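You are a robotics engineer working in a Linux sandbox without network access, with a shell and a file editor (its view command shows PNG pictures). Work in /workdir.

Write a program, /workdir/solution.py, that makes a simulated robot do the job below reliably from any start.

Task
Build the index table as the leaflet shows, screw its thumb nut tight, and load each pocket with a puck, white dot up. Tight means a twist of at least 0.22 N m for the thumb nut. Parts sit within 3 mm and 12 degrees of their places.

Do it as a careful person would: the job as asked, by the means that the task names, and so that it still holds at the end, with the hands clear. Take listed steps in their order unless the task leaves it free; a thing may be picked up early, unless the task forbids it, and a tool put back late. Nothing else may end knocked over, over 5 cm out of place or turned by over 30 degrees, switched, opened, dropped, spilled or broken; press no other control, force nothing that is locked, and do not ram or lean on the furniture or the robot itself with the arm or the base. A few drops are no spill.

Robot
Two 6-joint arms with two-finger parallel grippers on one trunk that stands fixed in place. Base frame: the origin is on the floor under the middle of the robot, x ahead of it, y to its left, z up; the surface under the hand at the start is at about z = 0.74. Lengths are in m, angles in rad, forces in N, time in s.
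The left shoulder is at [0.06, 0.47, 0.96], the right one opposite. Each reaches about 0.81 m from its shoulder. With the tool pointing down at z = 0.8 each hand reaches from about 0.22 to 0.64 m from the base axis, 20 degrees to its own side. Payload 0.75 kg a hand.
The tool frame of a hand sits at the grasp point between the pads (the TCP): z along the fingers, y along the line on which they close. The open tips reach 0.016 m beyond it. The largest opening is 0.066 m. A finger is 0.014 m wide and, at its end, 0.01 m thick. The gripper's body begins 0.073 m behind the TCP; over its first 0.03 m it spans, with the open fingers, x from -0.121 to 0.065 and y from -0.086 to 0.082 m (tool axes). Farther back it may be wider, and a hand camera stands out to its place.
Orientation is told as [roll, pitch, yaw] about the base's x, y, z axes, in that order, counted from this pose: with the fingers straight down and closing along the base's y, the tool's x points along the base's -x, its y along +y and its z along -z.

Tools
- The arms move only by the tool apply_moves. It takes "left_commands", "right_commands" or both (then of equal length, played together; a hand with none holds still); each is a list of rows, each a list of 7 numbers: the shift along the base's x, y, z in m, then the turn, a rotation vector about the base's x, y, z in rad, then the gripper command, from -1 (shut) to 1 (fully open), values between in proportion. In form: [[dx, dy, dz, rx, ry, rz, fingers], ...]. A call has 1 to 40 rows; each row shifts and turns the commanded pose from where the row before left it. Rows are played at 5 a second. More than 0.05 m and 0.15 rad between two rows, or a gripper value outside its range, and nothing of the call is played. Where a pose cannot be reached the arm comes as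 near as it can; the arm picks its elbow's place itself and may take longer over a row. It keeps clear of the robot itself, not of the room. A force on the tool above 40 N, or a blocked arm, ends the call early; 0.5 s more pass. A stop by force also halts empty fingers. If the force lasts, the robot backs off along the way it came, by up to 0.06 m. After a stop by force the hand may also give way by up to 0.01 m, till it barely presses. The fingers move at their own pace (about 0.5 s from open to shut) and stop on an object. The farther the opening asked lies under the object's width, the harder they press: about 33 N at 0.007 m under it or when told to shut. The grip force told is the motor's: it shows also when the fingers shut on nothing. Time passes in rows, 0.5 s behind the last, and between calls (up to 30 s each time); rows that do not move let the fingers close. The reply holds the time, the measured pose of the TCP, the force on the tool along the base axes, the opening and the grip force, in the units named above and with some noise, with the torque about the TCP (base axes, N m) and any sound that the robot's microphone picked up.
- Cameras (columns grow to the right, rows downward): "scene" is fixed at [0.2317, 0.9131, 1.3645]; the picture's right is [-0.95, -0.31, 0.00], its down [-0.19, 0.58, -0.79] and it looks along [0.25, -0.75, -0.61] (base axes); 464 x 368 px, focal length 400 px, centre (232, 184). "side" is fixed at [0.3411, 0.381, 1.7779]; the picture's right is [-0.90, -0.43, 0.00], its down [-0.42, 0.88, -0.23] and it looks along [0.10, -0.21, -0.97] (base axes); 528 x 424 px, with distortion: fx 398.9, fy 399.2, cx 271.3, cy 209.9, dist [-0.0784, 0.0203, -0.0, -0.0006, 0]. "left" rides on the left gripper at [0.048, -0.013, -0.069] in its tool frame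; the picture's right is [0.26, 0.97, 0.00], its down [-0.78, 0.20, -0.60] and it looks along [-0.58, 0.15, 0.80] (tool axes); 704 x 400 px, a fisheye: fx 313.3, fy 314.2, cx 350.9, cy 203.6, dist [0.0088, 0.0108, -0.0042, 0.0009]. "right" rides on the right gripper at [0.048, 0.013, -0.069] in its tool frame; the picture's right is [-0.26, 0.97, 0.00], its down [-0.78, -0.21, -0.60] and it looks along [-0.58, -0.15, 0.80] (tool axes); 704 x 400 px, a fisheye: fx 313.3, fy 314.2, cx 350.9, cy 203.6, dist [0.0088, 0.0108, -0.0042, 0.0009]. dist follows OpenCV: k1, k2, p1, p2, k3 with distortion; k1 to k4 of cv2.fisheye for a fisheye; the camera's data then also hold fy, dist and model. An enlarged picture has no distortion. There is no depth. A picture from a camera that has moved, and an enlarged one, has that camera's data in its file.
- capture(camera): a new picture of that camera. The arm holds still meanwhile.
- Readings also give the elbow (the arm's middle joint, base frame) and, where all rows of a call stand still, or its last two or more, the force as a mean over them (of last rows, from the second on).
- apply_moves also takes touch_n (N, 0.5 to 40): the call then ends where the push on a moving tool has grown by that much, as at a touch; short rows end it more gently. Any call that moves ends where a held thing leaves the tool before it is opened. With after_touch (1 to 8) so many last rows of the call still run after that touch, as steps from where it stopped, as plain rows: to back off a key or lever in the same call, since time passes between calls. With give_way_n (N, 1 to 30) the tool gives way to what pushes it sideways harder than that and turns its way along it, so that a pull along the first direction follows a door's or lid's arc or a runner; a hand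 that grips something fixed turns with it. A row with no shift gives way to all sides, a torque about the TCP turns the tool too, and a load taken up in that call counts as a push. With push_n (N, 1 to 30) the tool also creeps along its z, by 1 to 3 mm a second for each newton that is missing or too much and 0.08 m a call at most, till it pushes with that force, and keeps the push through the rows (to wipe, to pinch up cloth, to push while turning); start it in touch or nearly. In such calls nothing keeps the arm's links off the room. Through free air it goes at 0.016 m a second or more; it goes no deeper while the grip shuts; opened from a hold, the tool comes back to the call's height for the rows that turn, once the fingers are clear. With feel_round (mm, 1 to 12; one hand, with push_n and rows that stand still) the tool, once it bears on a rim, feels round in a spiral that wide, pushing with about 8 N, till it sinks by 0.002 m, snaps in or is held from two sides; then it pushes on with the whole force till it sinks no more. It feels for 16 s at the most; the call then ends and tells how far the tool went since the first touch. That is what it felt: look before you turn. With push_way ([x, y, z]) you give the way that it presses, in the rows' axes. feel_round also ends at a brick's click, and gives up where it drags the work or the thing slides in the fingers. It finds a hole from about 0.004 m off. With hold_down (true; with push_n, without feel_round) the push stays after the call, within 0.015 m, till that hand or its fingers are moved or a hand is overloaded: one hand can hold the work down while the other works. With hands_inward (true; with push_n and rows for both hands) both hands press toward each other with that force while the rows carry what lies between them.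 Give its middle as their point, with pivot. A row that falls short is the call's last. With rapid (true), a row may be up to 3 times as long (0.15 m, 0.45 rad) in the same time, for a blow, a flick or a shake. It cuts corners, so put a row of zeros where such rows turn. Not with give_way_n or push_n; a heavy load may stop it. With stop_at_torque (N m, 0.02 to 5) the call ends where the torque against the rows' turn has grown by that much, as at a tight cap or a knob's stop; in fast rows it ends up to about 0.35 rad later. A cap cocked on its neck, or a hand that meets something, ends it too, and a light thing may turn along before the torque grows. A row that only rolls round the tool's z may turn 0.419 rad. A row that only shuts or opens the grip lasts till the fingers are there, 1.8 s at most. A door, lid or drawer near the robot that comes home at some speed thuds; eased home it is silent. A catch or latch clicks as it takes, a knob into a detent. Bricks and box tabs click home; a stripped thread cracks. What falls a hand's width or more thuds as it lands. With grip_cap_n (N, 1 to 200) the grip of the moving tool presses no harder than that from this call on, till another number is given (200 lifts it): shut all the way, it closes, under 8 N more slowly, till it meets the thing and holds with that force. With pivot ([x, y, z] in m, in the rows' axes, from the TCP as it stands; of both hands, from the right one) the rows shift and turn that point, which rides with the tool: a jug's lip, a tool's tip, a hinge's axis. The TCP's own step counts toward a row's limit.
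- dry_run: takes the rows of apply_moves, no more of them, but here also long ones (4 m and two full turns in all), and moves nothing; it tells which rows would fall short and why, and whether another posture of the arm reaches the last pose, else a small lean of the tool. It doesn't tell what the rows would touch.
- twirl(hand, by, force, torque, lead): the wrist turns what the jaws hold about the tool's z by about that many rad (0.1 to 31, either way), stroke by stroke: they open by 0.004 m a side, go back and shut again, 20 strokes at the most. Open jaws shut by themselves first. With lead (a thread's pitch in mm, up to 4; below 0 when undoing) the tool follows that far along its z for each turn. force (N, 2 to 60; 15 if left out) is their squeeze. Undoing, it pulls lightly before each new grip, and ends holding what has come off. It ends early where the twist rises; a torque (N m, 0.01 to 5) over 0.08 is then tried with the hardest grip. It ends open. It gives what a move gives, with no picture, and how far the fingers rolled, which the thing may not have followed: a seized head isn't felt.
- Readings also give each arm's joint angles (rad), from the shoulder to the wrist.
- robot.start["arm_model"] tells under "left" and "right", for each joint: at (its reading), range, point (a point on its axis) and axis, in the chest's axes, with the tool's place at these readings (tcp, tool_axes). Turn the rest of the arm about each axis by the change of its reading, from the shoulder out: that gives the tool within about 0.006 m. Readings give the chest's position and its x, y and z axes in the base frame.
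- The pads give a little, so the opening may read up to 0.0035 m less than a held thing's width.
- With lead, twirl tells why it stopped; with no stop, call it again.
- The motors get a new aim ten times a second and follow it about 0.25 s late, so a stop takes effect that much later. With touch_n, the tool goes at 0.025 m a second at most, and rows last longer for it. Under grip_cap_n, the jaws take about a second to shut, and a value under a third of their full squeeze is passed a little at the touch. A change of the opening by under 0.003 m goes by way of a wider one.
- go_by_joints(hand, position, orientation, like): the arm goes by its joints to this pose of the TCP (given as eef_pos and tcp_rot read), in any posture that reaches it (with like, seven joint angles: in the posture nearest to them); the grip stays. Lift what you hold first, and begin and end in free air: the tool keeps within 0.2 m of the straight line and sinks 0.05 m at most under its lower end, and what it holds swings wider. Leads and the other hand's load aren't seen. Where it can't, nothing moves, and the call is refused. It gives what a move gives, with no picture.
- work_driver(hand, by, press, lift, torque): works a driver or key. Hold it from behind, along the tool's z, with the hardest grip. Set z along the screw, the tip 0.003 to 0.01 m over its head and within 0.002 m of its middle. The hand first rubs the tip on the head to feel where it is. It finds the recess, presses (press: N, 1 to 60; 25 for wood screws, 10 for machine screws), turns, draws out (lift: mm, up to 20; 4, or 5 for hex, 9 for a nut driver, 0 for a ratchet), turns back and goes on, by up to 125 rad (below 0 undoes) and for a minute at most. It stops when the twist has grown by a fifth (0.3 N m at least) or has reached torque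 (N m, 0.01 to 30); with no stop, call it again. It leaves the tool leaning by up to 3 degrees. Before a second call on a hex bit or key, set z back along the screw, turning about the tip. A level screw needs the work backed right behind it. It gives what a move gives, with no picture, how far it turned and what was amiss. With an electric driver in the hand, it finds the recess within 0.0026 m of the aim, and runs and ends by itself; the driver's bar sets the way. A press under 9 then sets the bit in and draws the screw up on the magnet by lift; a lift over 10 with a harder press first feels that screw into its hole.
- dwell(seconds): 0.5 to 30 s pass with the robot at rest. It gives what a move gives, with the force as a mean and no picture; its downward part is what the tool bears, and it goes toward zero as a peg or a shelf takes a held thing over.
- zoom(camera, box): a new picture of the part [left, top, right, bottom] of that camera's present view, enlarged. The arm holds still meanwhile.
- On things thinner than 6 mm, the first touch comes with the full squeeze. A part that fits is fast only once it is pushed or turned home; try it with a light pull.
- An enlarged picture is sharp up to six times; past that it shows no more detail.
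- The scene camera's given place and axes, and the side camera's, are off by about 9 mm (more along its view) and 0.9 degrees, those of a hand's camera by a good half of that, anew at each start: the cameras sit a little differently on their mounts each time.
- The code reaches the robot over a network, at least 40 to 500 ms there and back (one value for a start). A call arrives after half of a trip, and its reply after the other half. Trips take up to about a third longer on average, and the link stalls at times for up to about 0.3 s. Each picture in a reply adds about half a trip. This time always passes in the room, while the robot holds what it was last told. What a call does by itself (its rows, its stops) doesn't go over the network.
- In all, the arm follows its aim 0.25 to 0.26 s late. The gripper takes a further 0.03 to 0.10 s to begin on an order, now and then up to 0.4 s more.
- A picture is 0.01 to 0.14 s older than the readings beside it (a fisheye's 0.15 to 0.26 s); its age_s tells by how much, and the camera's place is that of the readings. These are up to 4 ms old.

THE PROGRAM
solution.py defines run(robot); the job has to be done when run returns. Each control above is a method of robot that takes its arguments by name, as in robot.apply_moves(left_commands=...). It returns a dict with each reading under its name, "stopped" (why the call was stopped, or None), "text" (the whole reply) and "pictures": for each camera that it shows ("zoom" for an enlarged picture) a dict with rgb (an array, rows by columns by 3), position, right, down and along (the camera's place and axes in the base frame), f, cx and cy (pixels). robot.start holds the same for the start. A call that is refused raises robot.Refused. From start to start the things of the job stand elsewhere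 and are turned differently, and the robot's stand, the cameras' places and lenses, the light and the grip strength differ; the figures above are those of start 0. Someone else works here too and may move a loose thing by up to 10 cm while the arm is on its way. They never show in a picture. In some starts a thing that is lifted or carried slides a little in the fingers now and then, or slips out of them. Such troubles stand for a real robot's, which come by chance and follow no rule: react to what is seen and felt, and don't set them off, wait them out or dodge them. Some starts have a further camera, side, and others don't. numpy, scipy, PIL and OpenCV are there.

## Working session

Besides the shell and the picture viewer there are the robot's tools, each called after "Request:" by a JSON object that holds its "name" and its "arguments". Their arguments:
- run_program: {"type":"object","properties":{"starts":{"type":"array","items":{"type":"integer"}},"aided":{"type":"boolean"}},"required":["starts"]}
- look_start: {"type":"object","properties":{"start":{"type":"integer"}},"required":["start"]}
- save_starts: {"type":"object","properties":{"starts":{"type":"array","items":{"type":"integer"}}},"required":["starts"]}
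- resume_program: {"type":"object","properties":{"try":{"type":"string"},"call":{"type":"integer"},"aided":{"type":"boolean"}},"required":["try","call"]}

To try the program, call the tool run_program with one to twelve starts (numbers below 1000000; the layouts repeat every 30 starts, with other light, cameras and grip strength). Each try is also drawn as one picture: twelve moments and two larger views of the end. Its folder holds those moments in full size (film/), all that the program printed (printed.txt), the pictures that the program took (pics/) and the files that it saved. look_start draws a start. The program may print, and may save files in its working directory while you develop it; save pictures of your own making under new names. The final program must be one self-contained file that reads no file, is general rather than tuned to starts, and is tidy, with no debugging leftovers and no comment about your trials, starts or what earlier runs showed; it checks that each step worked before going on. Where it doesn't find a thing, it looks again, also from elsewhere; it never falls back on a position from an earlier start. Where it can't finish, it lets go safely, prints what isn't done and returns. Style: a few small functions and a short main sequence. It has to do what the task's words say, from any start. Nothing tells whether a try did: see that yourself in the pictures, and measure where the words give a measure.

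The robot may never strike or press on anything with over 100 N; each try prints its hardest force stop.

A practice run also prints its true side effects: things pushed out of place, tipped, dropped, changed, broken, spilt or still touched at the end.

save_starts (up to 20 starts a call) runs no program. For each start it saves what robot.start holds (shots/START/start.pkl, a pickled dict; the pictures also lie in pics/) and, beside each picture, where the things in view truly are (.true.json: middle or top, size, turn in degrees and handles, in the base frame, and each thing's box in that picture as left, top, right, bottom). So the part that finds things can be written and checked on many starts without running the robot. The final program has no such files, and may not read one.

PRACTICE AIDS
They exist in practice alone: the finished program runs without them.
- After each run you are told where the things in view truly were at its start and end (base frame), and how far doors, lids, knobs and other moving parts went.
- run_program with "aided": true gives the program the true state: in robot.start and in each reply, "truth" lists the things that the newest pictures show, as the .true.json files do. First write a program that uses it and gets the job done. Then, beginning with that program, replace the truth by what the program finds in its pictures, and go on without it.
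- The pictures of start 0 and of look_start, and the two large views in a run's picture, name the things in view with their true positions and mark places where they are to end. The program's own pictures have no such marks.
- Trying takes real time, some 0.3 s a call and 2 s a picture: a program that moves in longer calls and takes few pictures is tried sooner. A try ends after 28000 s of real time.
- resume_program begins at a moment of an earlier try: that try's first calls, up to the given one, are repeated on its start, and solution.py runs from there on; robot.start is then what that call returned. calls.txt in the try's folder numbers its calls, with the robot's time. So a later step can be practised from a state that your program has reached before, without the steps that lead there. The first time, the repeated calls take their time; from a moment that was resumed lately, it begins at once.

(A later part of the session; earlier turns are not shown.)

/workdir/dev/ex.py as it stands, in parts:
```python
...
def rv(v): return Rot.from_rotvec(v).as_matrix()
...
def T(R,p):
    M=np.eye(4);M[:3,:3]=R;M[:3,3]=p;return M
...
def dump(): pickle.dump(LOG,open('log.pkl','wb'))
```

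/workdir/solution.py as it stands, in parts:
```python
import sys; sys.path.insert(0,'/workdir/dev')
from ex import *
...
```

Request:
{"name": "run_program", "arguments": {"starts": [0], "aided": true}}

```text
start 0: the program ran to its end; ended at 166 s after 132 calls; force stops 0; side effects: none; picture: runs/005_start0/film.png
truly, at the start (base frame, m): ball bearing middle [0.63, 0.207, 0.757], turned 118.0 degrees; spindle middle [0.649, -0.161, 0.803], turned -74.0 degrees; geneva cross middle [0.483, 0.003, 0.751], turned -153.0 degrees; drive crank middle [0.382, -0.15, 0.753], turned -48.0 degrees; spacer sleeve middle [0.388, -0.03, 0.748], turned -159.0 degrees; index disc middle [0.568, 0.432, 0.754], turned -8.0 degrees; clamp washer middle [0.512, -0.097, 0.744], turned -175.0 degrees; work puck middle [0.395, 0.541, 0.749], turned -167.0 degrees; work puck middle [0.423, 0.407, 0.749], turned -80.0 degrees; work puck middle [0.357, 0.261, 0.749], turned 29.0 degrees; work puck middle [0.39, 0.115, 0.749], turned -15.0 degrees; thumb nut middle [0.46, 0.138, 0.75], turned -76.0 degrees; peg board middle [0.63, -0.096, 0.754], turned -74.0 degrees
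truly, at the end (base frame, m): ball bearing middle [0.63, 0.207, 0.757], turned 118.0 degrees; spindle middle [0.649, -0.161, 0.803], turned -74.0 degrees; geneva cross middle [0.483, 0.003, 0.751], turned -153.0 degrees; drive crank middle [0.382, -0.15, 0.753], turned -48.0 degrees; spacer sleeve middle [0.388, -0.03, 0.748], turned -159.0 degrees; index disc middle [0.568, 0.432, 0.754], turned -8.0 degrees; clamp washer middle [0.512, -0.097, 0.744], turned -175.0 degrees; work puck middle [0.395, 0.541, 0.749], turned -167.0 degrees; work puck middle [0.423, 0.407, 0.749], turned -80.0 degrees; work puck middle [0.357, 0.261, 0.749], turned 29.0 degrees; work puck middle [0.39, 0.115, 0.749], turned -15.0 degrees; thumb nut middle [0.46, 0.138, 0.75], turned -76.0 degrees
base [0.5409 0.2276 0.9364] [0.5375 0.2292 0.9338]
base [0.4772 0.2617 0.8801] [0.4754 0.2616 0.8845]
base [0.4877 0.1969 0.8926] [0.4868 0.2001 0.8934]
index disc [0.5484 0.4465 0.8729] [0.5474 0.4461 0.8759]
index disc [0.4927 0.4507 0.8277] [0.4903 0.4494 0.8312]
index disc [0.5169 0.4111 0.8336] [0.5154 0.4135 0.8372]
work puck [0.3855 0.1389 0.8679] [0.3848 0.141  0.8709]
work puck [0.3474 0.1799 0.8227] [0.3453 0.1815 0.8273]
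work puck [0.3383 0.1344 0.8286] [0.3384 0.1379 0.8333]
thumb nut [0.4525 0.1611 0.8689] [0.4522 0.1638 0.8715]
thumb nut [0.4094 0.1969 0.8237] [0.4071 0.1989 0.8282]
thumb nut [0.4063 0.1506 0.8296] [0.406  0.1543 0.8327]
spacer sleeve [ 0.3861 -0.0543  0.8669] [ 0.3835 -0.0525  0.8726]
spacer sleeve [ 0.3527 -0.0991  0.8217] [ 0.3505 -0.0974  0.8293]
spacer sleeve [ 0.4042 -0.0828  0.8276] [ 0.403  -0.0812  0.8332]
drive crank [ 0.3766 -0.1737  0.8719] [ 0.3761 -0.1711  0.8801]
drive crank [ 0.3369 -0.2131  0.8267] [ 0.3367 -0.2111  0.8354]
drive crank [ 0.3902 -0.2046  0.8326] [ 0.3896 -0.2025  0.8404]
geneva cross [ 0.479  -0.021   0.8699] [ 0.4663 -0.0509  0.8647]
geneva cross [ 0.4417 -0.0627  0.8247] [ 0.4283 -0.0871  0.8298]
geneva cross [ 0.4944 -0.051   0.8306] [ 0.4794 -0.0734  0.8336]
clamp washer [ 0.5044 -0.1201  0.8629] [ 0.4904 -0.142   0.8673]
clamp washer [ 0.4613 -0.1557  0.8177] [ 0.4471 -0.1781  0.8246]
clamp washer [ 0.5151 -0.1521  0.8236] [ 0.5    -0.1747  0.8293]
peg board [ 0.5898 -0.1379  0.8951] [ 0.5736 -0.1592  0.8968]
peg board [ 0.5419 -0.1693  0.8297] [ 0.5278 -0.1917  0.8355]
peg board [ 0.6176 -0.1831  0.8453] [ 0.6043 -0.2056  0.8486]
spindle [ 0.6049 -0.1988  0.9441] [ 0.5938 -0.2259  0.9314]
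spindle [ 0.5542 -0.2254  0.8787] [ 0.5402 -0.2465  0.8842]
spindle [ 0.6281 -0.2465  0.8943] [ 0.6139 -0.2673  0.8978]
```

```bash
cd /workdir; cat > dev/mont.py <<'E'
import sys,glob
from PIL import Image, ImageDraw
def mont(fs,out='/tmp/a.png',cols=3,size=600):
    ims=[Image.open(f).convert('RGB') if isinstance(f,str) else Image.fromarray(f) for f in fs]
    rows=(len(ims)+cols-1)//cols
    W=Image.new('RGB',(cols*size,rows*size))
    for k,i in enumerate(ims):
        s=size/max(i.size); i=i.resize((int(i.size[0]*s),int(i.size[1]*s)),Image.LANCZOS)
        ImageDraw.Draw(i).text((3,3),fs[k].split('/')[-1] if isinstance(fs[k],str) else str(k),fill=(255,255,0))
        W.paste(i,(size*(k%cols),size*(k//cols)))
    W.save(out)
if __name__=='__main__': mont(sys.argv[4:],sys.argv[1],int(sys.argv[2]),int(sys.argv[3]))
E
d=$(ls -d runs/* | tail -1); echo $d; cat $d/printed.txt | head -5; f=($d/pics/*zoom.png); echo ${#f[@]}; python3 dev/mont.py /tmp/a.png 3 600 ${f[@]:0:9};  python3 dev/mont.py /tmp/b.png 3 500 ${f[@]:9:9}; python3 dev/mont.py /tmp/c.png 3 500 ${f[@]:18:9}; python3 dev/mont.py /tmp/d.png 3 600 ${f[@]:27:6}
```

```text
runs/005_start0
base [0.5409 0.2276 0.9364] [0.5375 0.2292 0.9338]
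base [0.4772 0.2617 0.8801] [0.4754 0.2616 0.8845]
base [0.4877 0.1969 0.8926] [0.4868 0.2001 0.8934]
index disc [0.5484 0.4465 0.8729] [0.5474 0.4461 0.8759]
index disc [0.4927 0.4507 0.8277] [0.4903 0.4494 0.8312]
33
```

View /tmp/a.png

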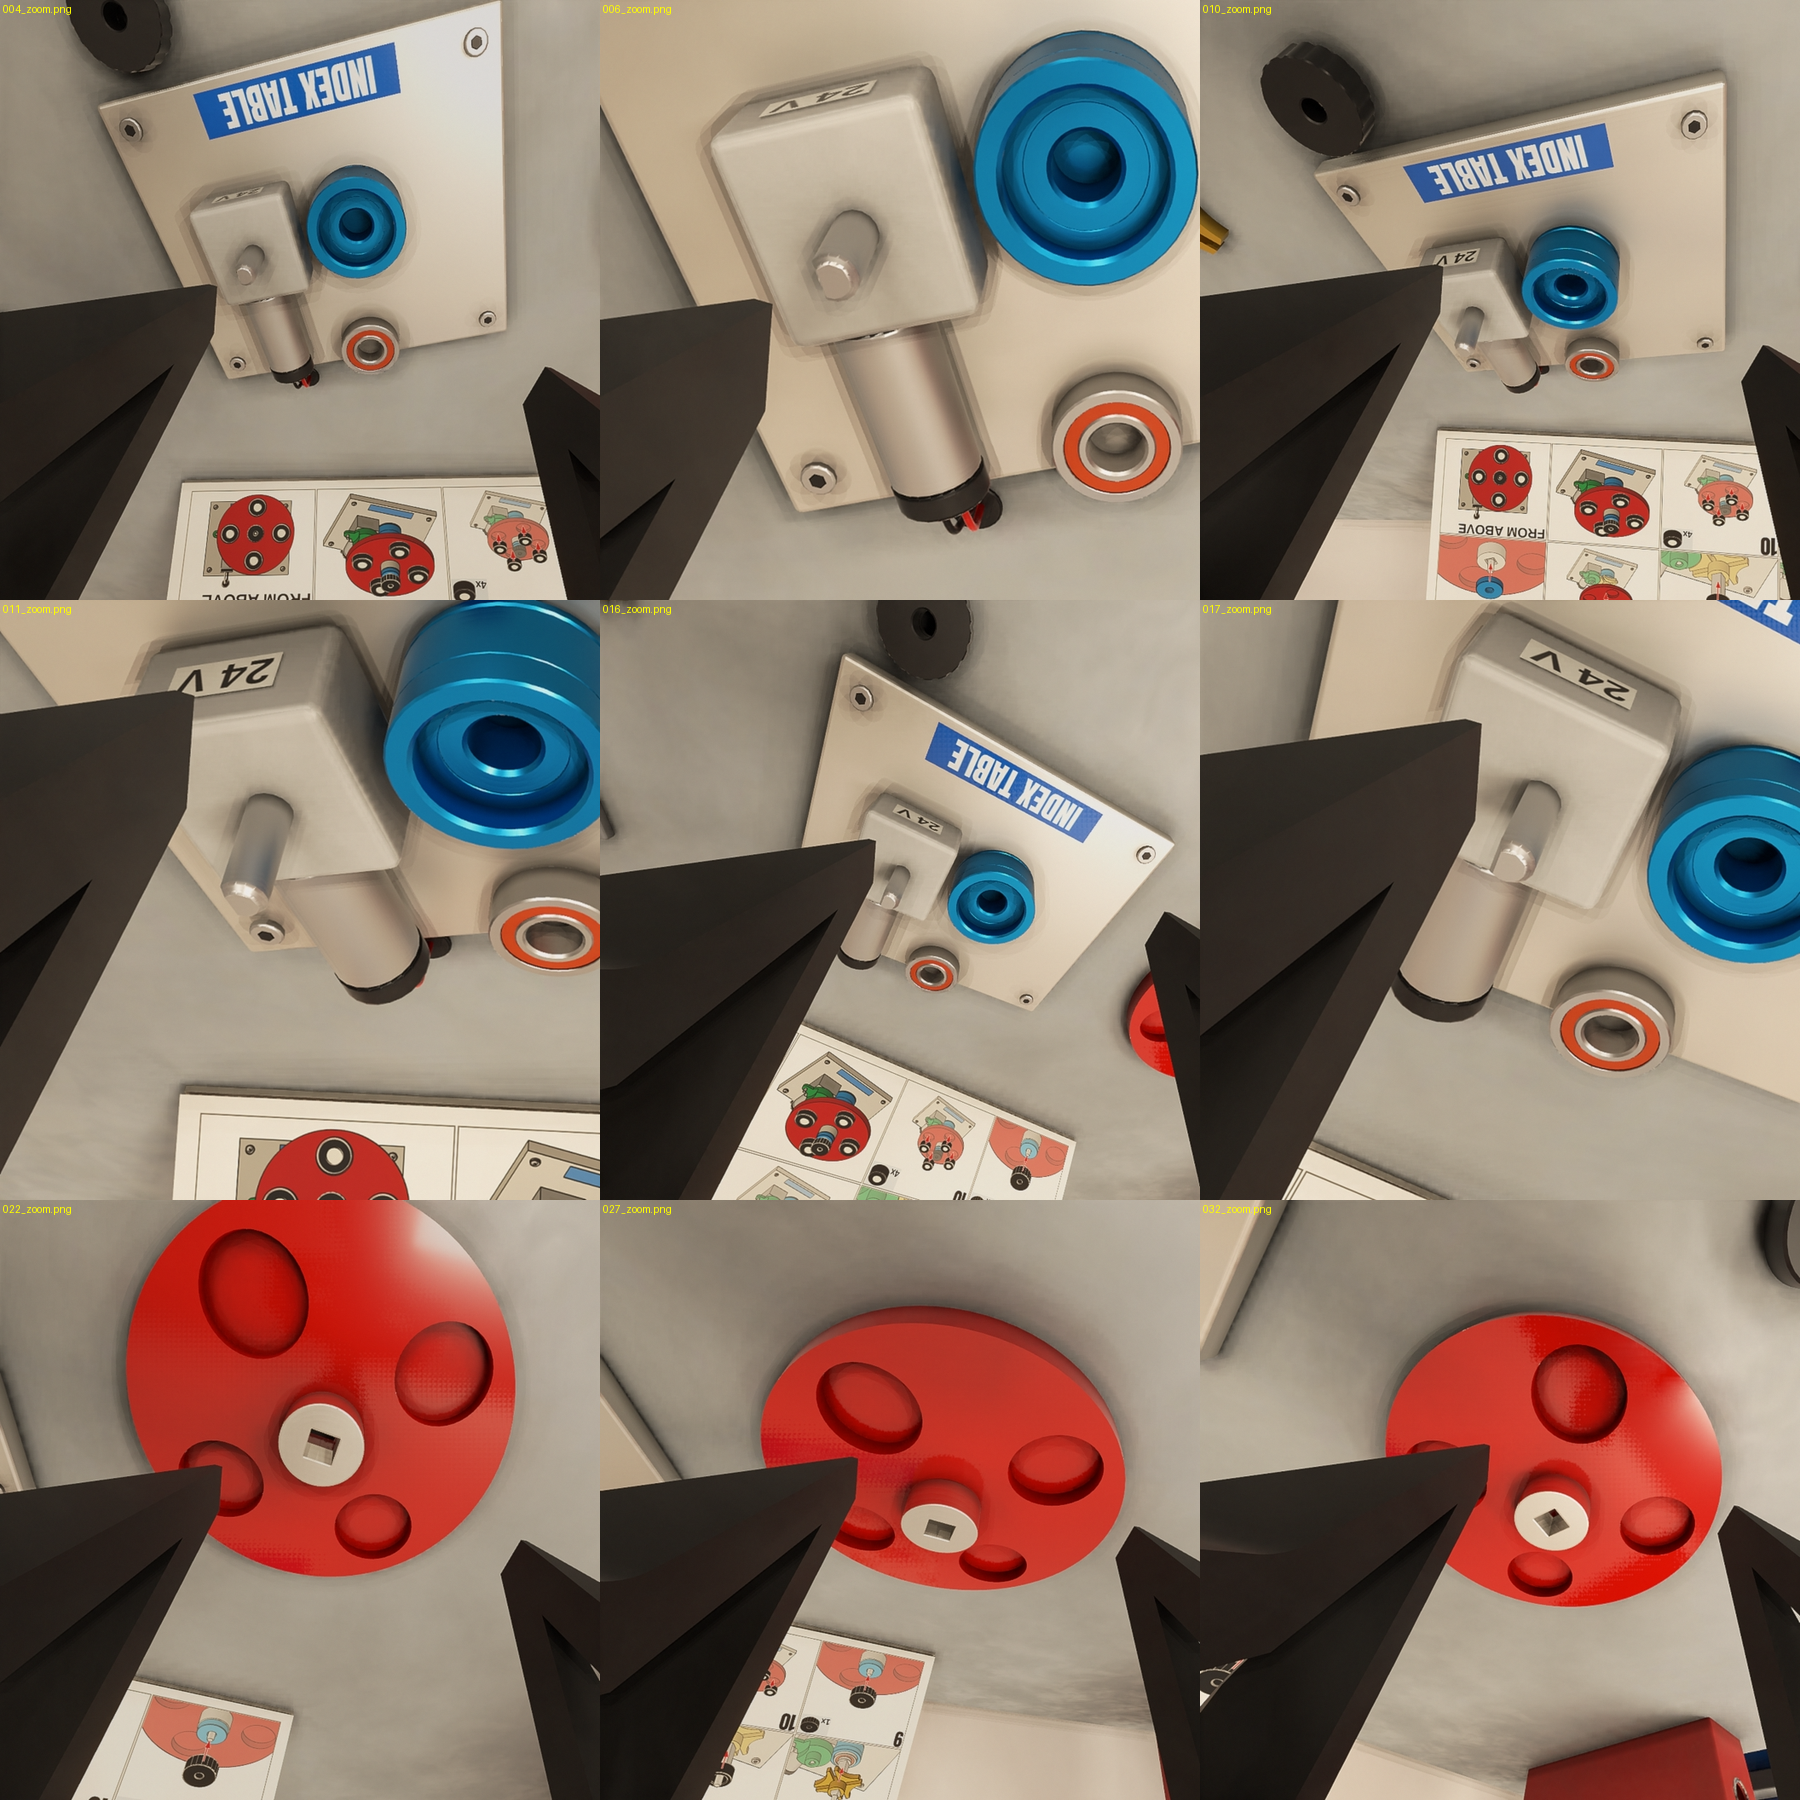

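```bash
cd /workdir; d=runs/005_start0; f=($d/pics/*zoom.png); python3 dev/mont.py /tmp/b.png 4 400 ${f[9]} ${f[10]} ${f[12]} ${f[13]} ${f[15]} ${f[16]} ${f[24]} ${f[25]};  python3 dev/mont.py /tmp/c.png 3 500 ${f[@]:18:6}; python3 dev/mont.py /tmp/d.png 3 550 ${f[27]} ${f[28]} ${f[31]}
```

```text
(no output)
```

View /tmp/b.png

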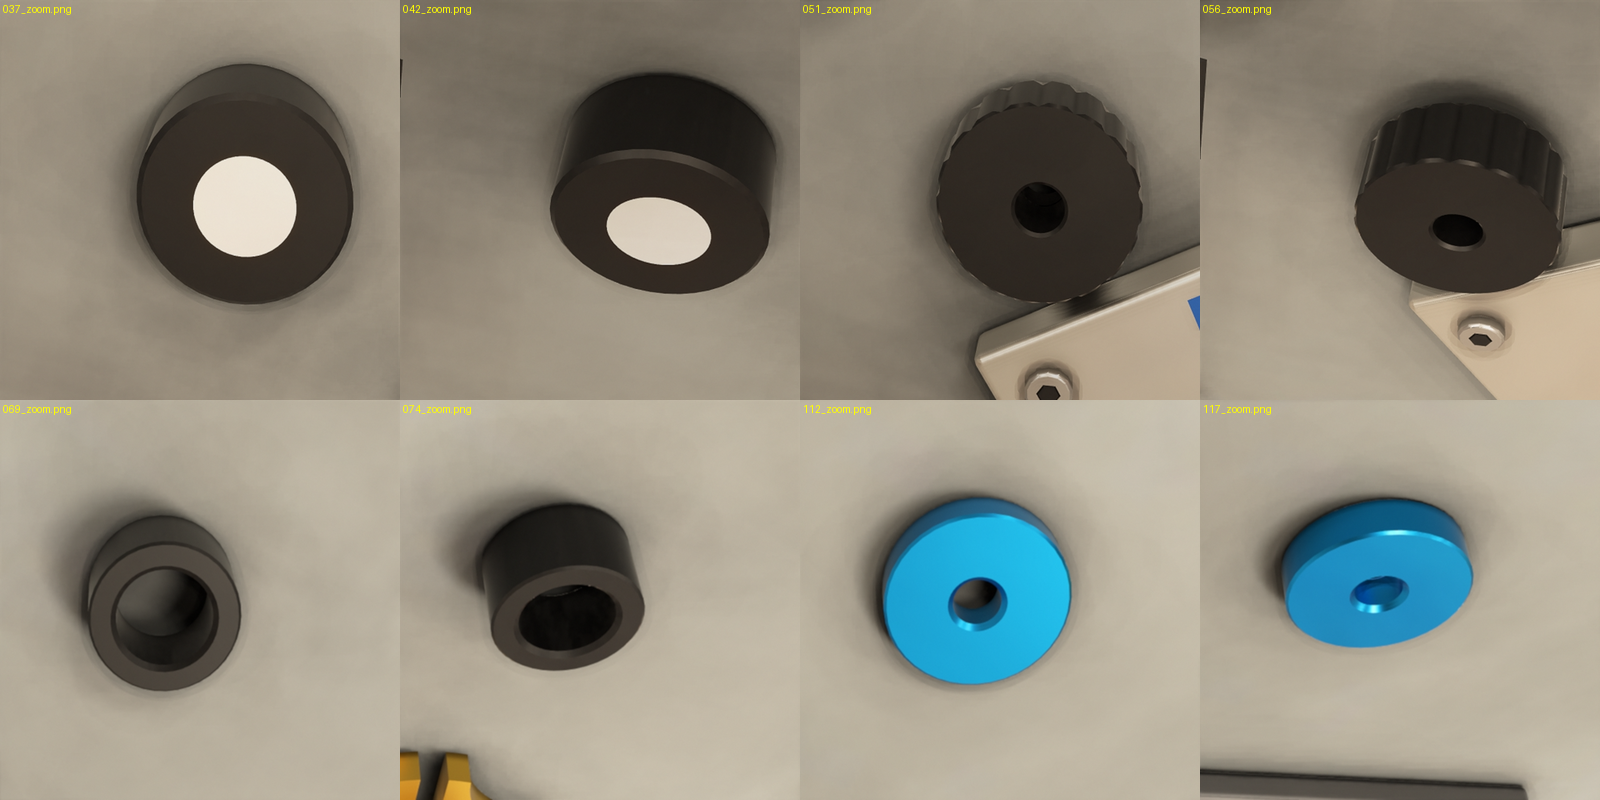

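View /tmp/c.png

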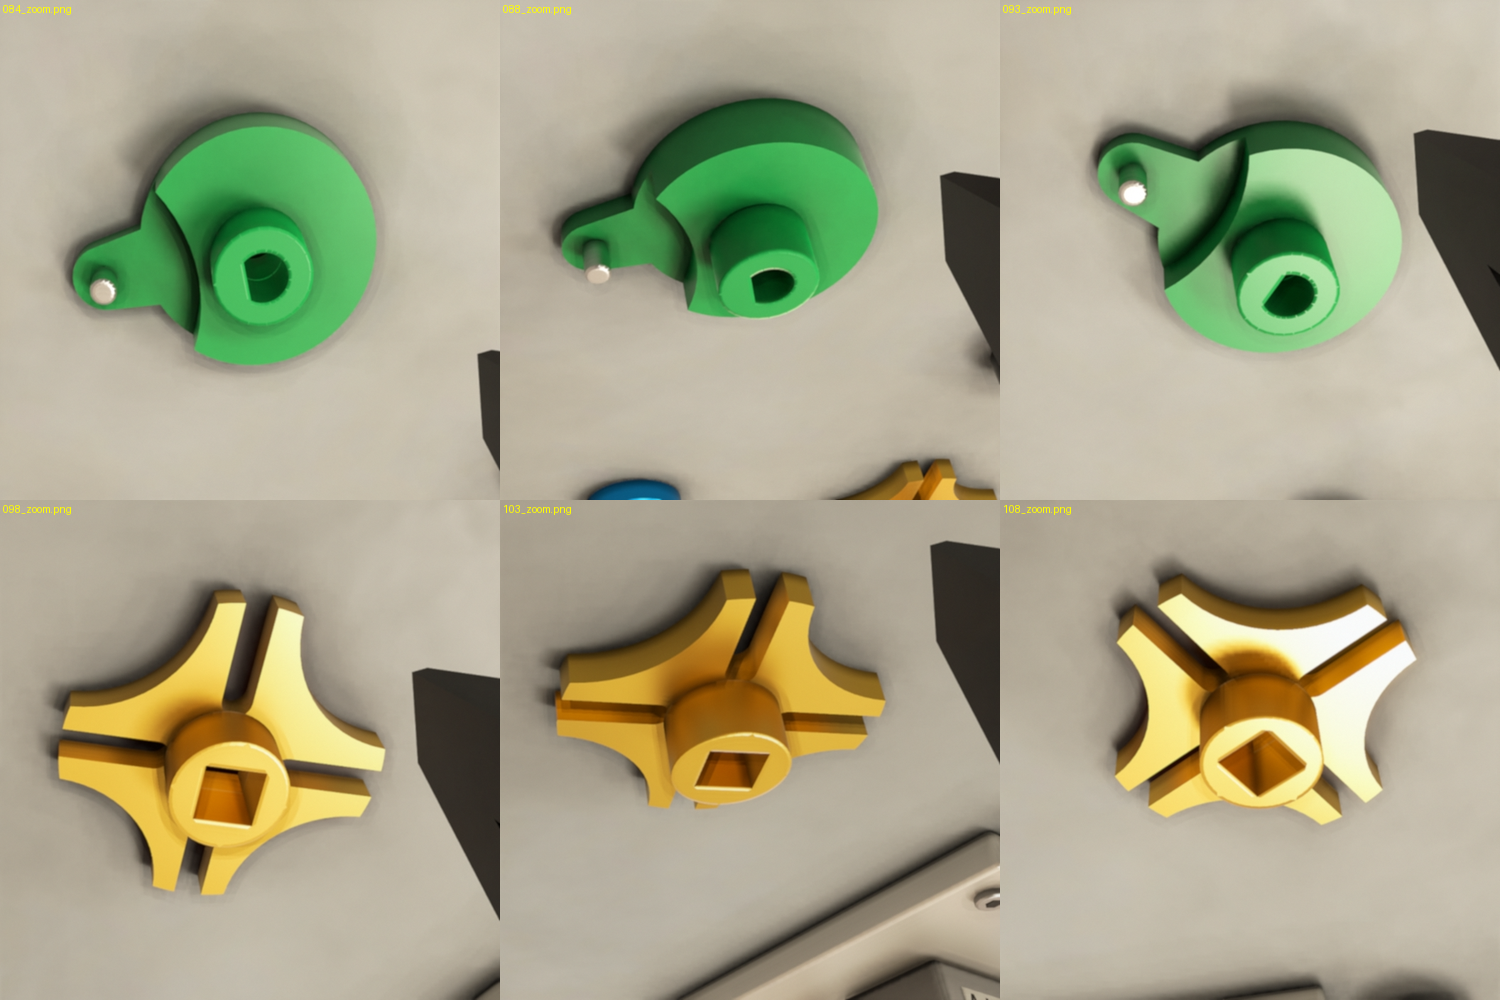

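View /tmp/d.png

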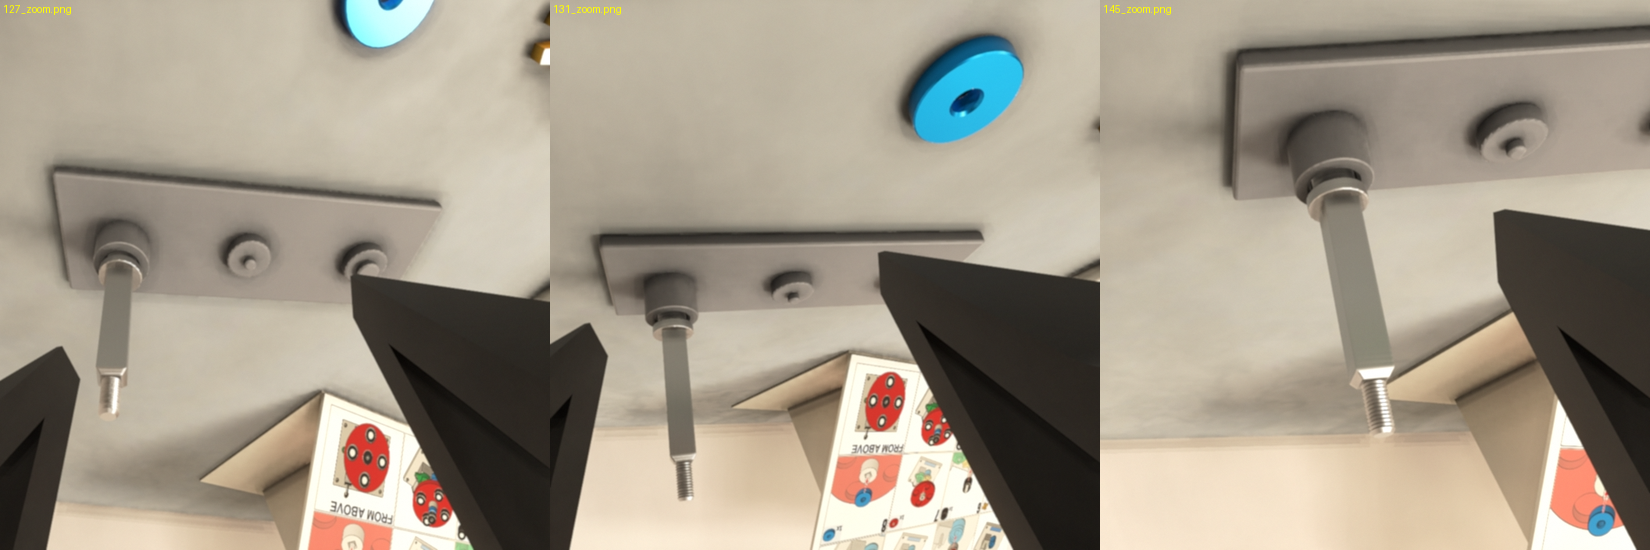

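```bash
cd /workdir; cat > dev/geo.py <<'E'
"""offline multi-view geometry measuring"""
import sys; sys.path.insert(0,'/workdir/dev')
from ex import *
import cv2, json
from scipy.optimize import least_squares
from scipy.ndimage import map_coordinates, gaussian_filter
def load(path):
    d=json.load(open(path.replace('.png','.json'))); d['rgb']=cv2.imread(path)[:,:,::-1].copy(); return d
def camT(p): 
    R=np.array([p['right'],p['down'],p['along']]).T; U,_,V=np.linalg.svd(R); return T(U@V,p['position'])
def X(v): return T(rv(v[3:6]),v[:3])
def inv(M): return np.linalg.inv(M)
def ap(M,P): return np.asarray(P)@M[:3,:3].T+M[:3,3]
def proj(p,V):
    V=np.atleast_2d(V); fy=p.get('fy',p['f'])
    if p.get('model')=='fisheye':
        r=np.hypot(V[:,0],V[:,1])+1e-12; t=np.arctan2(r,V[:,2]); k=p['dist']; td=t*(1+k[0]*t**2+k[1]*t**4+k[2]*t**6+k[3]*t**8); xy=V[:,:2]*(td/r)[:,None]
    else:
        xy=V[:,:2]/V[:,2:]
        if 'dist' in p:
            k=p['dist']; r2=(xy**2).sum(1,keepdims=True); xy=xy*(1+k[0]*r2+k[1]*r2**2)
    return xy*[p['f'],fy]+[p['cx'],p['cy']]
def ray(p,uv):
    uv=np.atleast_2d(uv).astype(float); xy=(uv-[p['cx'],p['cy']])/[p['f'],p.get('fy',p['f'])]
    if p.get('model')=='fisheye':
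        td=np.hypot(*xy.T)+1e-12; t=td.copy(); k=p['dist']
        for _ in range(10): t=td/(1+k[0]*t**2+k[1]*t**4+k[2]*t**6+k[3]*t**8)
        return np.c_[xy/td[:,None]*np.sin(t)[:,None],np.cos(t)]
    v=np.c_[xy,np.ones(len(xy))]; return v/np.linalg.norm(v,axis=1,keepdims=True)
def onplane(p,uv,z,C=None):
    C=camT(p) if C is None else C
    d=ray(p,uv)@C[:3,:3].T; return C[:3,3]+d*((z-C[2,3])/d[:,2])[:,None]
def ortho(p,Tco,z,x0,x1,y0,y1,res=1e-4,grid=.005):
    """top view of the object's plane z; x to the right, y up"""
    xs=np.arange(x0,x1,res); ys=np.arange(y1,y0,-res); gx,gy=np.meshgrid(xs,ys)
    uv=proj(p,ap(Tco,np.c_[gx.ravel(),gy.ravel(),np.full(gx.size,z)])).reshape(*gx.shape,2).astype(np.float32)
    im=cv2.remap(p['rgb'],uv[...,0],uv[...,1],cv2.INTER_CUBIC)
    if grid:
        o=im.copy()
        for x in np.arange(np.ceil(x0/grid)*grid,x1,grid): u=int(round((x-x0)/res)); cv2.line(o,(u,0),(u,9999),(255,0,255),1); cv2.putText(im,'%d'%round(x*1e3),(u+1,10),0,.35,(0,0,0)); cv2.putText(o,'%d'%round(x*1e3),(u+1,10),0,.35,(0,0,0))
        for y in np.arange(np.ceil(y0/grid)*grid,y1,grid): v=int(round((y1-y)/res)); cv2.line(o,(0,v),(9999,v),(255,0,255),1); cv2.putText(im,'%d'%round(y*1e3),(1,v-2),0,.35,(0,0,0)); cv2.putText(o,'%d'%round(y*1e3),(1,v-2),0,.35,(0,0,0))
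        im=cv2.addWeighted(im,.7,o,.3,0)
    return im
def circ(r,z,c=(0,0),n=60,a0=0,a1=2*np.pi):
    a=np.linspace(a0,a1,n,endpoint=False); P=np.c_[c[0]+r*np.cos(a),c[1]+r*np.sin(a),np.full(n,z)]
    return np.c_[P,-np.sin(a),np.cos(a),np.zeros(n)]
def seg(a,b,n=20):
    a,b=np.array(a,float),np.array(b,float); t=(np.arange(n)+1)/(n+1); d=b-a
    return np.c_[a+t[:,None]*d,np.tile(d/np.linalg.norm(d),(n,1))]
def poly(P,z,n=20): return np.vstack([seg([*P[i],z],[*P[(i+1)%len(P)],z],n) for i in range(len(P))])
def search(p,Tco,E,w):
    if 'sm' not in p: p['sm']=cv2.GaussianBlur(p['rgb'].astype(np.float32),(0,0),1.0)
    uv=proj(p,ap(Tco,E[:,:3])); t=proj(p,ap(Tco,E[:,:3]+1e-5*E[:,3:6]))-uv; t/=np.linalg.norm(t,axis=1,keepdims=True); n=np.c_[t[:,1],-t[:,0]]
    s=np.arange(-w-1,w+1.01,.5); S=(uv[:,None]+s[None,:,None]*n[:,None]).astype(np.float32)
    I=cv2.remap(p['sm'],S[...,0],S[...,1],cv2.INTER_LINEAR,borderMode=cv2.BORDER_REPLICATE)
    G=np.linalg.norm(I[:,2:]-I[:,:-2],axis=2); k=G.argmax(1); ok=(k>0)&(k<G.shape[1]-1); k=np.clip(k,1,G.shape[1]-2); i=np.arange(len(k))
    a,b,c=G[i,k-1],G[i,k],G[i,k+1]; off=s[1:-1][k]+.25*(a-c)/(a-2*b+c-1e-9)
    H,W=p['rgb'].shape[:2]; ok&=(b>4)&(uv.min(1)>w)&(uv[:,0]<W-w)&(uv[:,1]<H-w)
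    return uv+off[:,None]*n,n,ok
def multifit(pics,Ts,model,par,free,ws=(12,8,5,3,2,2),fixpose=False):
    """model(par,eye)->edges"""
    Ts=[t.copy() for t in Ts]; par=dict(par)
    for w in ws:
        eyes=[inv(t)[:3,3] for t in Ts]
        M=[search(p,t,model(par,e),w) for p,t,e in zip(pics,Ts,eyes)]
        def res(x):
            q=dict(par); q.update({k:par[k]+x[i] for i,k in enumerate(free)}); out=[]
            for j,(p,t,(g,n,ok),e) in enumerate(zip(pics,Ts,M,eyes)):
                dx=x[len(free)+6*j:len(free)+6*j+6]
                out.append((((proj(p,ap(t@X(dx),model(q,e)[:,:3]))-g)*n).sum(1))[ok]); out.append(dx*(1e6 if fixpose else 3))
            return np.concatenate(out)
        r=least_squares(res,np.zeros(len(free)+6*len(pics)),loss='cauchy',f_scale=max(w/6,.4),x_scale=1e-3,max_nfev=15)
        for i,k in enumerate(free): par[k]+=r.x[i]
        Ts=[t@X(r.x[len(free)+6*j:len(free)+6*j+6]) for j,t in enumerate(Ts)]
    print('med res',np.median(abs(r.fun)),{k:round(v*1e3,2) for k,v in par.items()})
    return Ts,par
def draw(p,Tco,E,col=(255,255,0)):
    im=p['rgb'].copy()
    for u in proj(p,ap(Tco,E[:,:3])): cv2.circle(im,tuple((u*16).astype(int)),16,col,-1,cv2.LINE_AA,4)
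    return im
from mont import mont
E
cat > /tmp/b1.py <<'E'
import sys; sys.path.insert(0,'/workdir/dev')
from geo import *
P=[load(f'runs/005_start0/pics/{n}_zoom.png') for n in('004','010','016')]+[load('runs/001_start0/pics/013_zoom.png')]
print({k:v for k,v in P[0].items() if k!='rgb'})
s=704/600; N=[np.nan]*2
obs=[np.array([(131,130),(476,42),(487,319),(237,364),(193,94),(394,43),(401,92),(210,140),(356,230),(245,272)])*s,
 (np.array([(1349,194),(1694,125),(1705,344),(1473,364),(1403,167),(1605,123),(1613,167),(1422,203),(1570,292),(1463,345)])-[1200,0])*s,
 (np.array([(861,698),(1145,855),(1026,999),N,(940,722),(1103,812),(1084,842),(925,757),(991,905),(888,902)])-[600,600])*s,
 np.array([(133,183),(593,299),(477,567),(78,480),(239,188),(505,255),(490,298),(229,234),(365,424),(213,447)],float)]
z=np.array([.756]*4+[.752]*4+[.78,.80])
P0=onplane(P[0],obs[0],z); print(P0)
def res(x):
    Q=x[:30].reshape(10,3); o=[]
    for j,p in enumerate(P):
        d=x[30+6*j:36+6*j]; o.append(np.nan_to_num(proj(p,ap(inv(camT(p)@X(d)),Q))-obs[j]).ravel()); o.append(d*[100,100,100,10,10,10])
    o.append((Q[4:8,2]-.752)*1e4); o.append((Q[1:4,2]-Q[0,2])*1e4)
    return np.concatenate(o)
r=least_squares(res,np.r_[P0.ravel(),np.zeros(24)]); Q=r.x[:30].reshape(10,3); print(np.std(r.fun),r.x[30:].reshape(4,6))
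ex=Q[0]-Q[1]; ex[2]=0; ex/=np.linalg.norm(ex); B=T(np.c_[ex,np.cross([0,0,1],ex),[0,0,1]],[*Q[8,:2],.74]); print(B); print(ap(inv(B),Q)*1e3)
pickle.dump([inv(camT(p)@X(r.x[30+6*j:36+6*j]))@B for j,p in enumerate(P)],open('/tmp/Tb.pkl','wb'))
E
python3 /tmp/b1.py
```

```text
{'position': [0.491, 0.2417, 1.0045], 'right': [0.2239, 0.9745, -0.0123], 'down': [0.7919, -0.1746, 0.5851], 'along': [0.5681, -0.1406, -0.8108], 'f': 535.4, 'cx': 427.3, 'cy': 471.6, 'age_s': 0.236}
[[0.4871 0.1265 0.756 ]
 [0.4907 0.2877 0.756 ]
 [0.6218 0.2831 0.756 ]
 [0.6187 0.1262 0.756 ]
 [0.4804 0.16   0.752 ]
 [0.483  0.2537 0.752 ]
 [0.5011 0.2535 0.752 ]
 [0.4994 0.16   0.752 ]
 [0.5489 0.2216 0.78  ]
 [0.5506 0.1692 0.8   ]]
0.7326501191934307 [[ 0.0001  0.0015  0.003  -0.0334  0.0252  0.0125]
 [ 0.0047  0.0006  0.0001 -0.0343 -0.0004  0.0108]
 [-0.0011 -0.0042  0.0037 -0.0556 -0.0073 -0.007 ]
 [-0.0012 -0.0033 -0.003  -0.0406 -0.0038 -0.0183]]
[[-0.0203  0.9998  0.      0.5629]
 [-0.9998 -0.0203  0.      0.2254]
 [ 0.      0.      1.      0.74  ]
 [ 0.      0.      0.      1.    ]]
[[ 95.2034 -60.8355  13.1897]
 [-65.5527 -60.8355  13.1996]
 [-66.0297  74.3058  13.1902]
 [ 94.6906  73.13    13.1849]
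 [ 61.3107 -67.9432  12.0083]
 [-30.9442 -68.1433  11.9754]
 [-31.2582 -49.9273  12.0057]
 [ 61.5412 -49.8437  12.0112]
 [  0.       0.      32.2481]
 [ 51.2528  -0.9892  63.6128]]
```

```bash
cd /workdir; cat > /tmp/b2.py <<'E'
import sys; sys.path.insert(0,'/workdir/dev')
from geo import *
P=[load(f'runs/005_start0/pics/{n}_zoom.png') for n in('004','010','016')]+[load('runs/001_start0/pics/013_zoom.png')]
Ts=pickle.load(open('/tmp/Tb.pkl','rb'))
def model(q,eye):
    E=[poly([(q['lx0'],q['ly0']),(q['lx1'],q['ly0']),(q['lx1'],q['ly1']),(q['lx0'],q['ly1'])],.012)]
    for x in(q['sx0'],q['sx0']+.160):
        for y in(q['sy0'],q['sy1']): E.append(circ(q['sr'],q['sz'],(x,y),24))
    E.append(circ(q['hr'],q['hz'],n=80)); E.append(circ(q['hr2'],q['hz'],n=80))
    E.append(circ(q['br1'],q['bz'],(q['bx'],q['by']),40));E.append(circ(q['br2'],q['bz'],(q['bx'],q['by']),40))
    return np.vstack(E)
b=onplane(P[0],[(370.5*704/600,350*704/600)],.023,inv(Ts[0]))[0]
par=dict(lx0=-.031,lx1=.0613,ly0=-.068,ly1=-.05,sx0=-.0655,sy0=-.061,sy1=.0735,sr=.0021,sz=.0155,hr=.0225,hr2=.018,hz=.036,br1=.0149,br2=.0102,bz=.023,bx=b[0],by=b[1])
Ts,par=multifit(P,Ts,model,par,list(par),ws=(8,6,5,4,3,2,2))
pickle.dump(Ts,open('/tmp/Tb2.pkl','wb'))
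P6=load('runs/005_start0/pics/006_zoom.png')
mont([draw(P[0],Ts[0],model(par,0)),draw(P[3],Ts[3],model(par,0))],cols=2,size=704)
mont([ortho(P[0],Ts[0],.012,-.09,.12,-.09,.1,3e-4,.01),ortho(P6,Ts[0],par['hz'],-.03,.03,-.03,.03)],'/tmp/b.png',cols=2,size=700)
E
python3 /tmp/b2.py
```

```text
med res 0.17261435786688117 {'lx0': np.float64(-30.7), 'lx1': np.float64(61.5), 'ly0': np.float64(-66.53), 'ly1': np.float64(-48.19), 'sx0': np.float64(-64.6), 'sy0': np.float64(-59.42), 'sy1': np.float64(74.94), 'sr': np.float64(2.23), 'sz': np.float64(14.79), 'hr': np.float64(23.99), 'hr2': np.float64(18.99), 'hz': np.float64(36.84), 'br1': np.float64(14.61), 'br2': np.float64(8.2), 'bz': np.float64(22.79), 'bx': np.float64(8.11), 'by': np.float64(76.85)}
```

View /tmp/a.png

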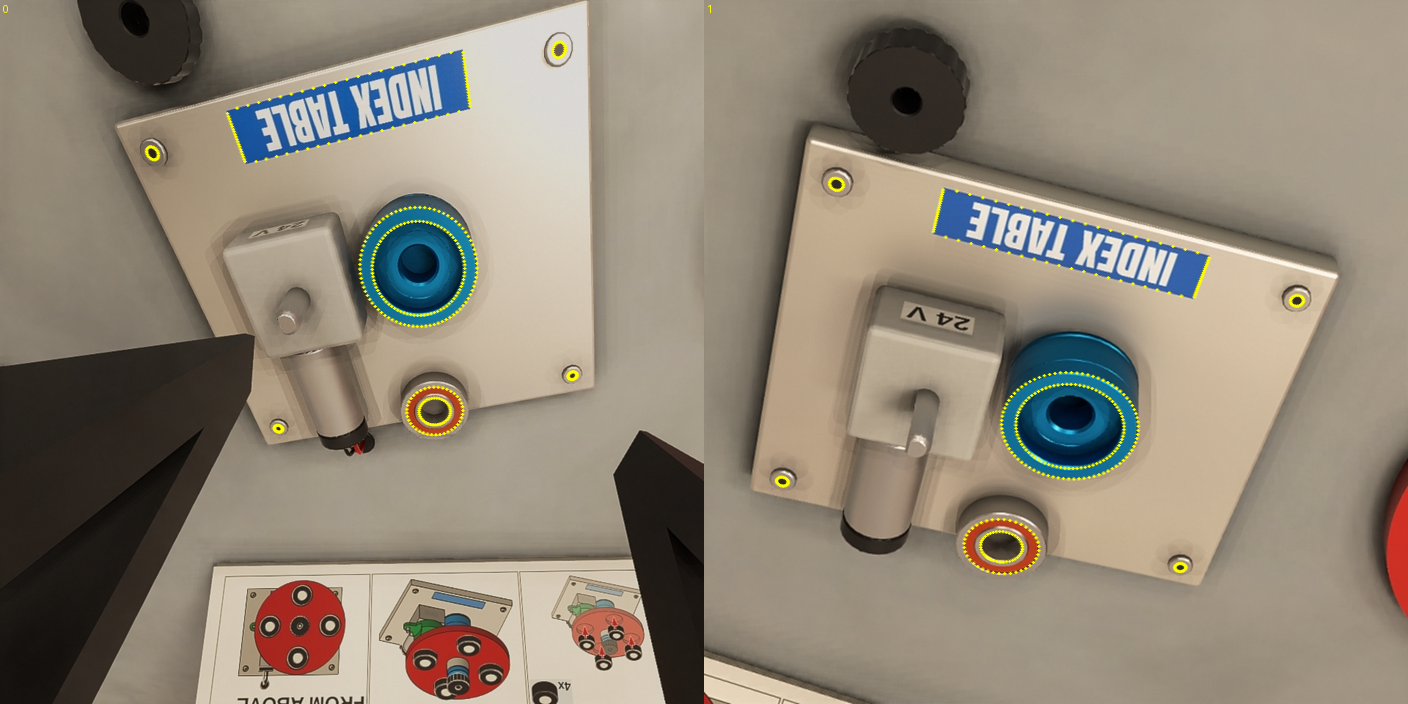

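View /tmp/b.png

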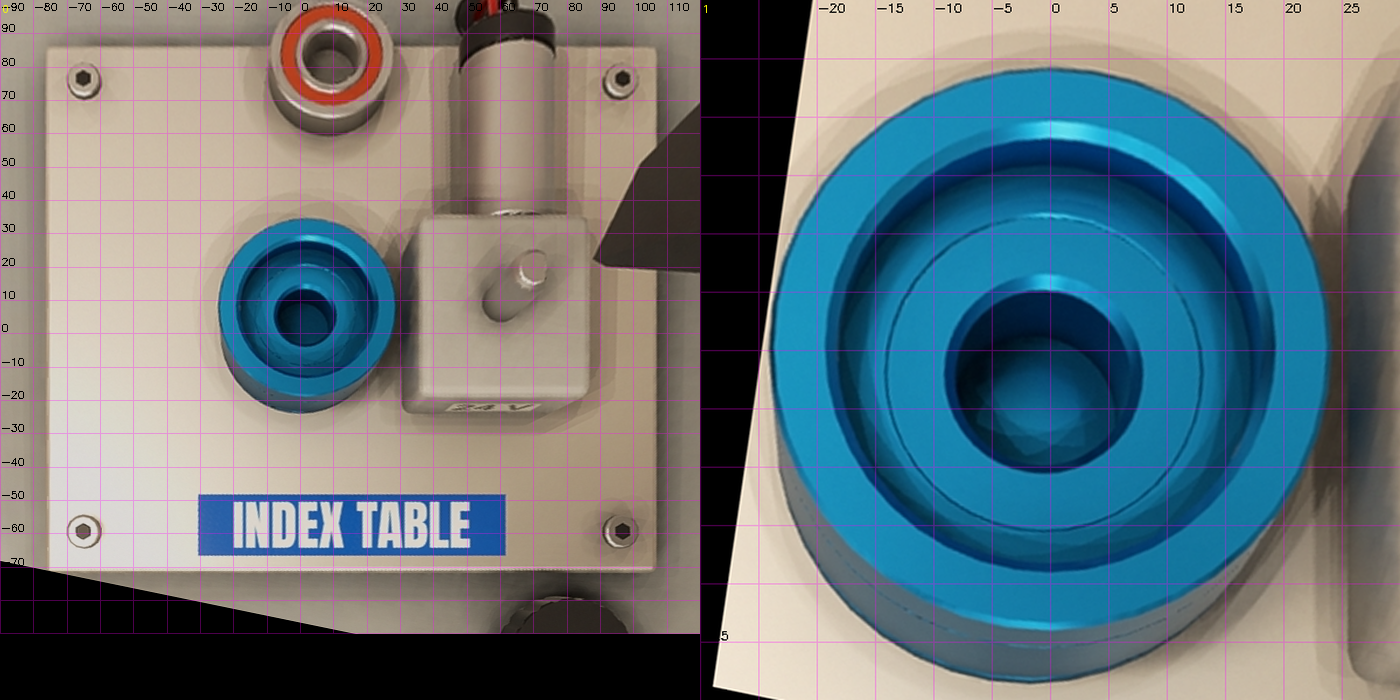

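```bash
cd /workdir; cat > /tmp/p1.py <<'E'
import sys; sys.path.insert(0,'/workdir/dev')
from geo import *
D='runs/005_start0/pics/'
def init(p,uv,z,yaw):
    c=onplane(p,[uv],.74+z)[0]; return inv(camT(p))@T(rv([0,0,np.radians(yaw)]),[c[0],c[1],.74])
def vis(E,eye,c=(0,0),near=True,m=.15):
    n=E[:,:2]-c; n/=np.linalg.norm(n,axis=1,keepdims=True); return E
def half(r,z,eye,near,c=(0,0),n=30,span=1.2):
    a=np.arctan2(eye[1]-c[1],eye[0]-c[0])+(0 if near else np.pi); return circ(r,z,c,n,a-span,a+span)
out=[];orth=[]
s=704/500
# crank
P=[load(D+n+'_zoom.png') for n in('084','088','093')]
Ts=[init(p,np.array(u)*s,.027,-48) for p,u in zip(P,[(262,276),(269,285),(289,294)])]
def crank(q,eye):
    return np.vstack([circ(q['R'],q['z1'],n=60,a0=.85,a1=2*np.pi-.85),circ(q['rh'],.027),circ(q['rc'],q['z1'],(q['cc'],0),30,np.pi-.5,np.pi+.5),
      circ(q['ra'],q['z0'],(q['px'],0),20,-1.3,1.3),circ(q['rp'],q['zp'],(q['px'],0),12),circ(q['rd'],.027,n=30,a0=1.1,a1=2*np.pi-1.1),seg([q['fl'],-.003,.027],[q['fl'],.003,.027],10),half(q['R'],0,eye,True,span=.5)])
par=dict(R=.0255,z1=.014,rh=.01,rc=.036,cc=.05,ra=.007,z0=.005,px=.0354,rp=.0025,zp=.014,rd=.0052,fl=.0036)
Ts,par=multifit(P,Ts,crank,par,[],ws=(25,18,12))
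Ts,par=multifit(P,Ts,crank,par,[k for k in par if k!='R'],ws=(14,10,8,5,3,3))
out+=[draw(p,t,crank(par,inv(t)[:3,3]),(255,0,255)) for p,t in zip(P,Ts)]; orth.append(ortho(P[0],Ts[0],.027,-.015,.015,-.015,.015,6e-5,.002))
P=[load(D+n+'_zoom.png') for n in('098','103','108')]
Ts=[init(p,np.array(u)*s,.022,-153+45) for p,u in zip(P,[(229,296),(232,270),(262,263)])]
def cross(q,eye):
    E=[circ(q['rh'],.022),poly([(q['sq'],q['sq']),(-q['sq'],q['sq']),(-q['sq'],-q['sq']),(q['sq'],-q['sq'])],.022,10)]
    for k in range(4):
        R=rv([0,0,k*np.pi/2]); e=np.vstack([circ(q['rc'],q['z1'],(.05/2**.5,.05/2**.5),24,np.pi*1.25-.62,np.pi*1.25+.62),seg([.02,q['sl'],q['z1']],[.034,q['sl'],q['z1']],8),seg([.02,-q['sl'],q['z1']],[.034,-q['sl'],q['z1']],8),circ(q['R'],q['z1'],n=4,a0=.11,a1=.22),circ(q['R'],q['z1'],n=4,a0=-.2,a1=-.09)])
        E.append(np.c_[e[:,:3]@R.T,e[:,3:]@R.T])
    return np.vstack(E)
par=dict(rh=.012,sq=.0064,rc=.0265,z1=.008,sl=.003,R=.0354)
Ts,par=multifit(P,Ts,cross,par,[],ws=(25,18,12))
Ts,par=multifit(P,Ts,cross,par,[k for k in par],ws=(12,10,8,5,3,3))
out+=[draw(p,t,cross(par,inv(t)[:3,3]),(255,0,255)) for p,t in zip(P,Ts)]; orth.append(ortho(P[0],Ts[0],.022,-.015,.015,-.015,.015,6e-5,.002))
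P=[load(D+n+'_zoom.png') for n in('022','027','032')]; s=704/600
Ts=[init(p,np.array(u)*s,.028,-8) for p,u in zip(P,[(321,245),(339,329),(351,320)])]
def disc(q,eye):
    E=[circ(q['R'],q['z1'],n=120),circ(q['rh'],.028),poly([(q['sq'],0),(0,q['sq']),(-q['sq'],0),(0,-q['sq'])],.028,10),half(q['R'],0,eye,True,span=.6)]
    for c in((1,0),(0,1),(-1,0),(0,-1)): E.append(circ(q['rp'],q['z1'],np.array(c)*q['pc'],40))
    return np.vstack(E)
par=dict(R=.0835,z1=.012,rh=.016,sq=.009,rp=.02,pc=.056)
Ts,par=multifit(P,Ts,disc,par,[],ws=(25,18,12))
Ts,par=multifit(P,Ts,disc,par,[k for k in par if k!='R'],ws=(12,10,8,5,3,3))
out+=[draw(p,t,disc(par,inv(t)[:3,3]),(0,255,255)) for p,t in zip(P,Ts)]; orth.append(ortho(P[0],Ts[0],.028,-.02,.02,-.02,.02,8e-5,.002))
mont(out,cols=3,size=450); mont(orth,'/tmp/b.png',cols=3,size=500)
E
python3 /tmp/p1.py | sed 's/np.float64//g'
```

```text
med res 0.7342029334003198 {'R': 25.5, 'z1': 14.0, 'rh': 10.0, 'rc': 36.0, 'cc': 50.0, 'ra': 7.0, 'z0': 5.0, 'px': 35.4, 'rp': 2.5, 'zp': 14.0, 'rd': 5.2, 'fl': 3.6}
med res 0.22923011553262784 {'R': 25.5, 'z1': (13.44), 'rh': (9.69), 'rc': (35.84), 'cc': (49.36), 'ra': (7.27), 'z0': (4.97), 'px': (34.99), 'rp': (2.76), 'zp': (12.94), 'rd': (5.17), 'fl': (3.21)}
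med res 2.6448810551933244 {'rh': 12.0, 'sq': 6.4, 'rc': 26.5, 'z1': 8.0, 'sl': 3.0, 'R': 35.4}
med res 0.3739207573377617 {'rh': (10.37), 'sq': (4.84), 'rc': (30.02), 'z1': (9.48), 'sl': (2.84), 'R': (27.04)}
med res 1.9037944468075407 {'R': 83.5, 'z1': 12.0, 'rh': 16.0, 'sq': 9.0, 'rp': 20.0, 'pc': 56.0}
med res 0.1532928628400212 {'R': 83.5, 'z1': (12.05), 'rh': (17.96), 'sq': (8.46), 'rp': (21.34), 'pc': (62.38)}
```

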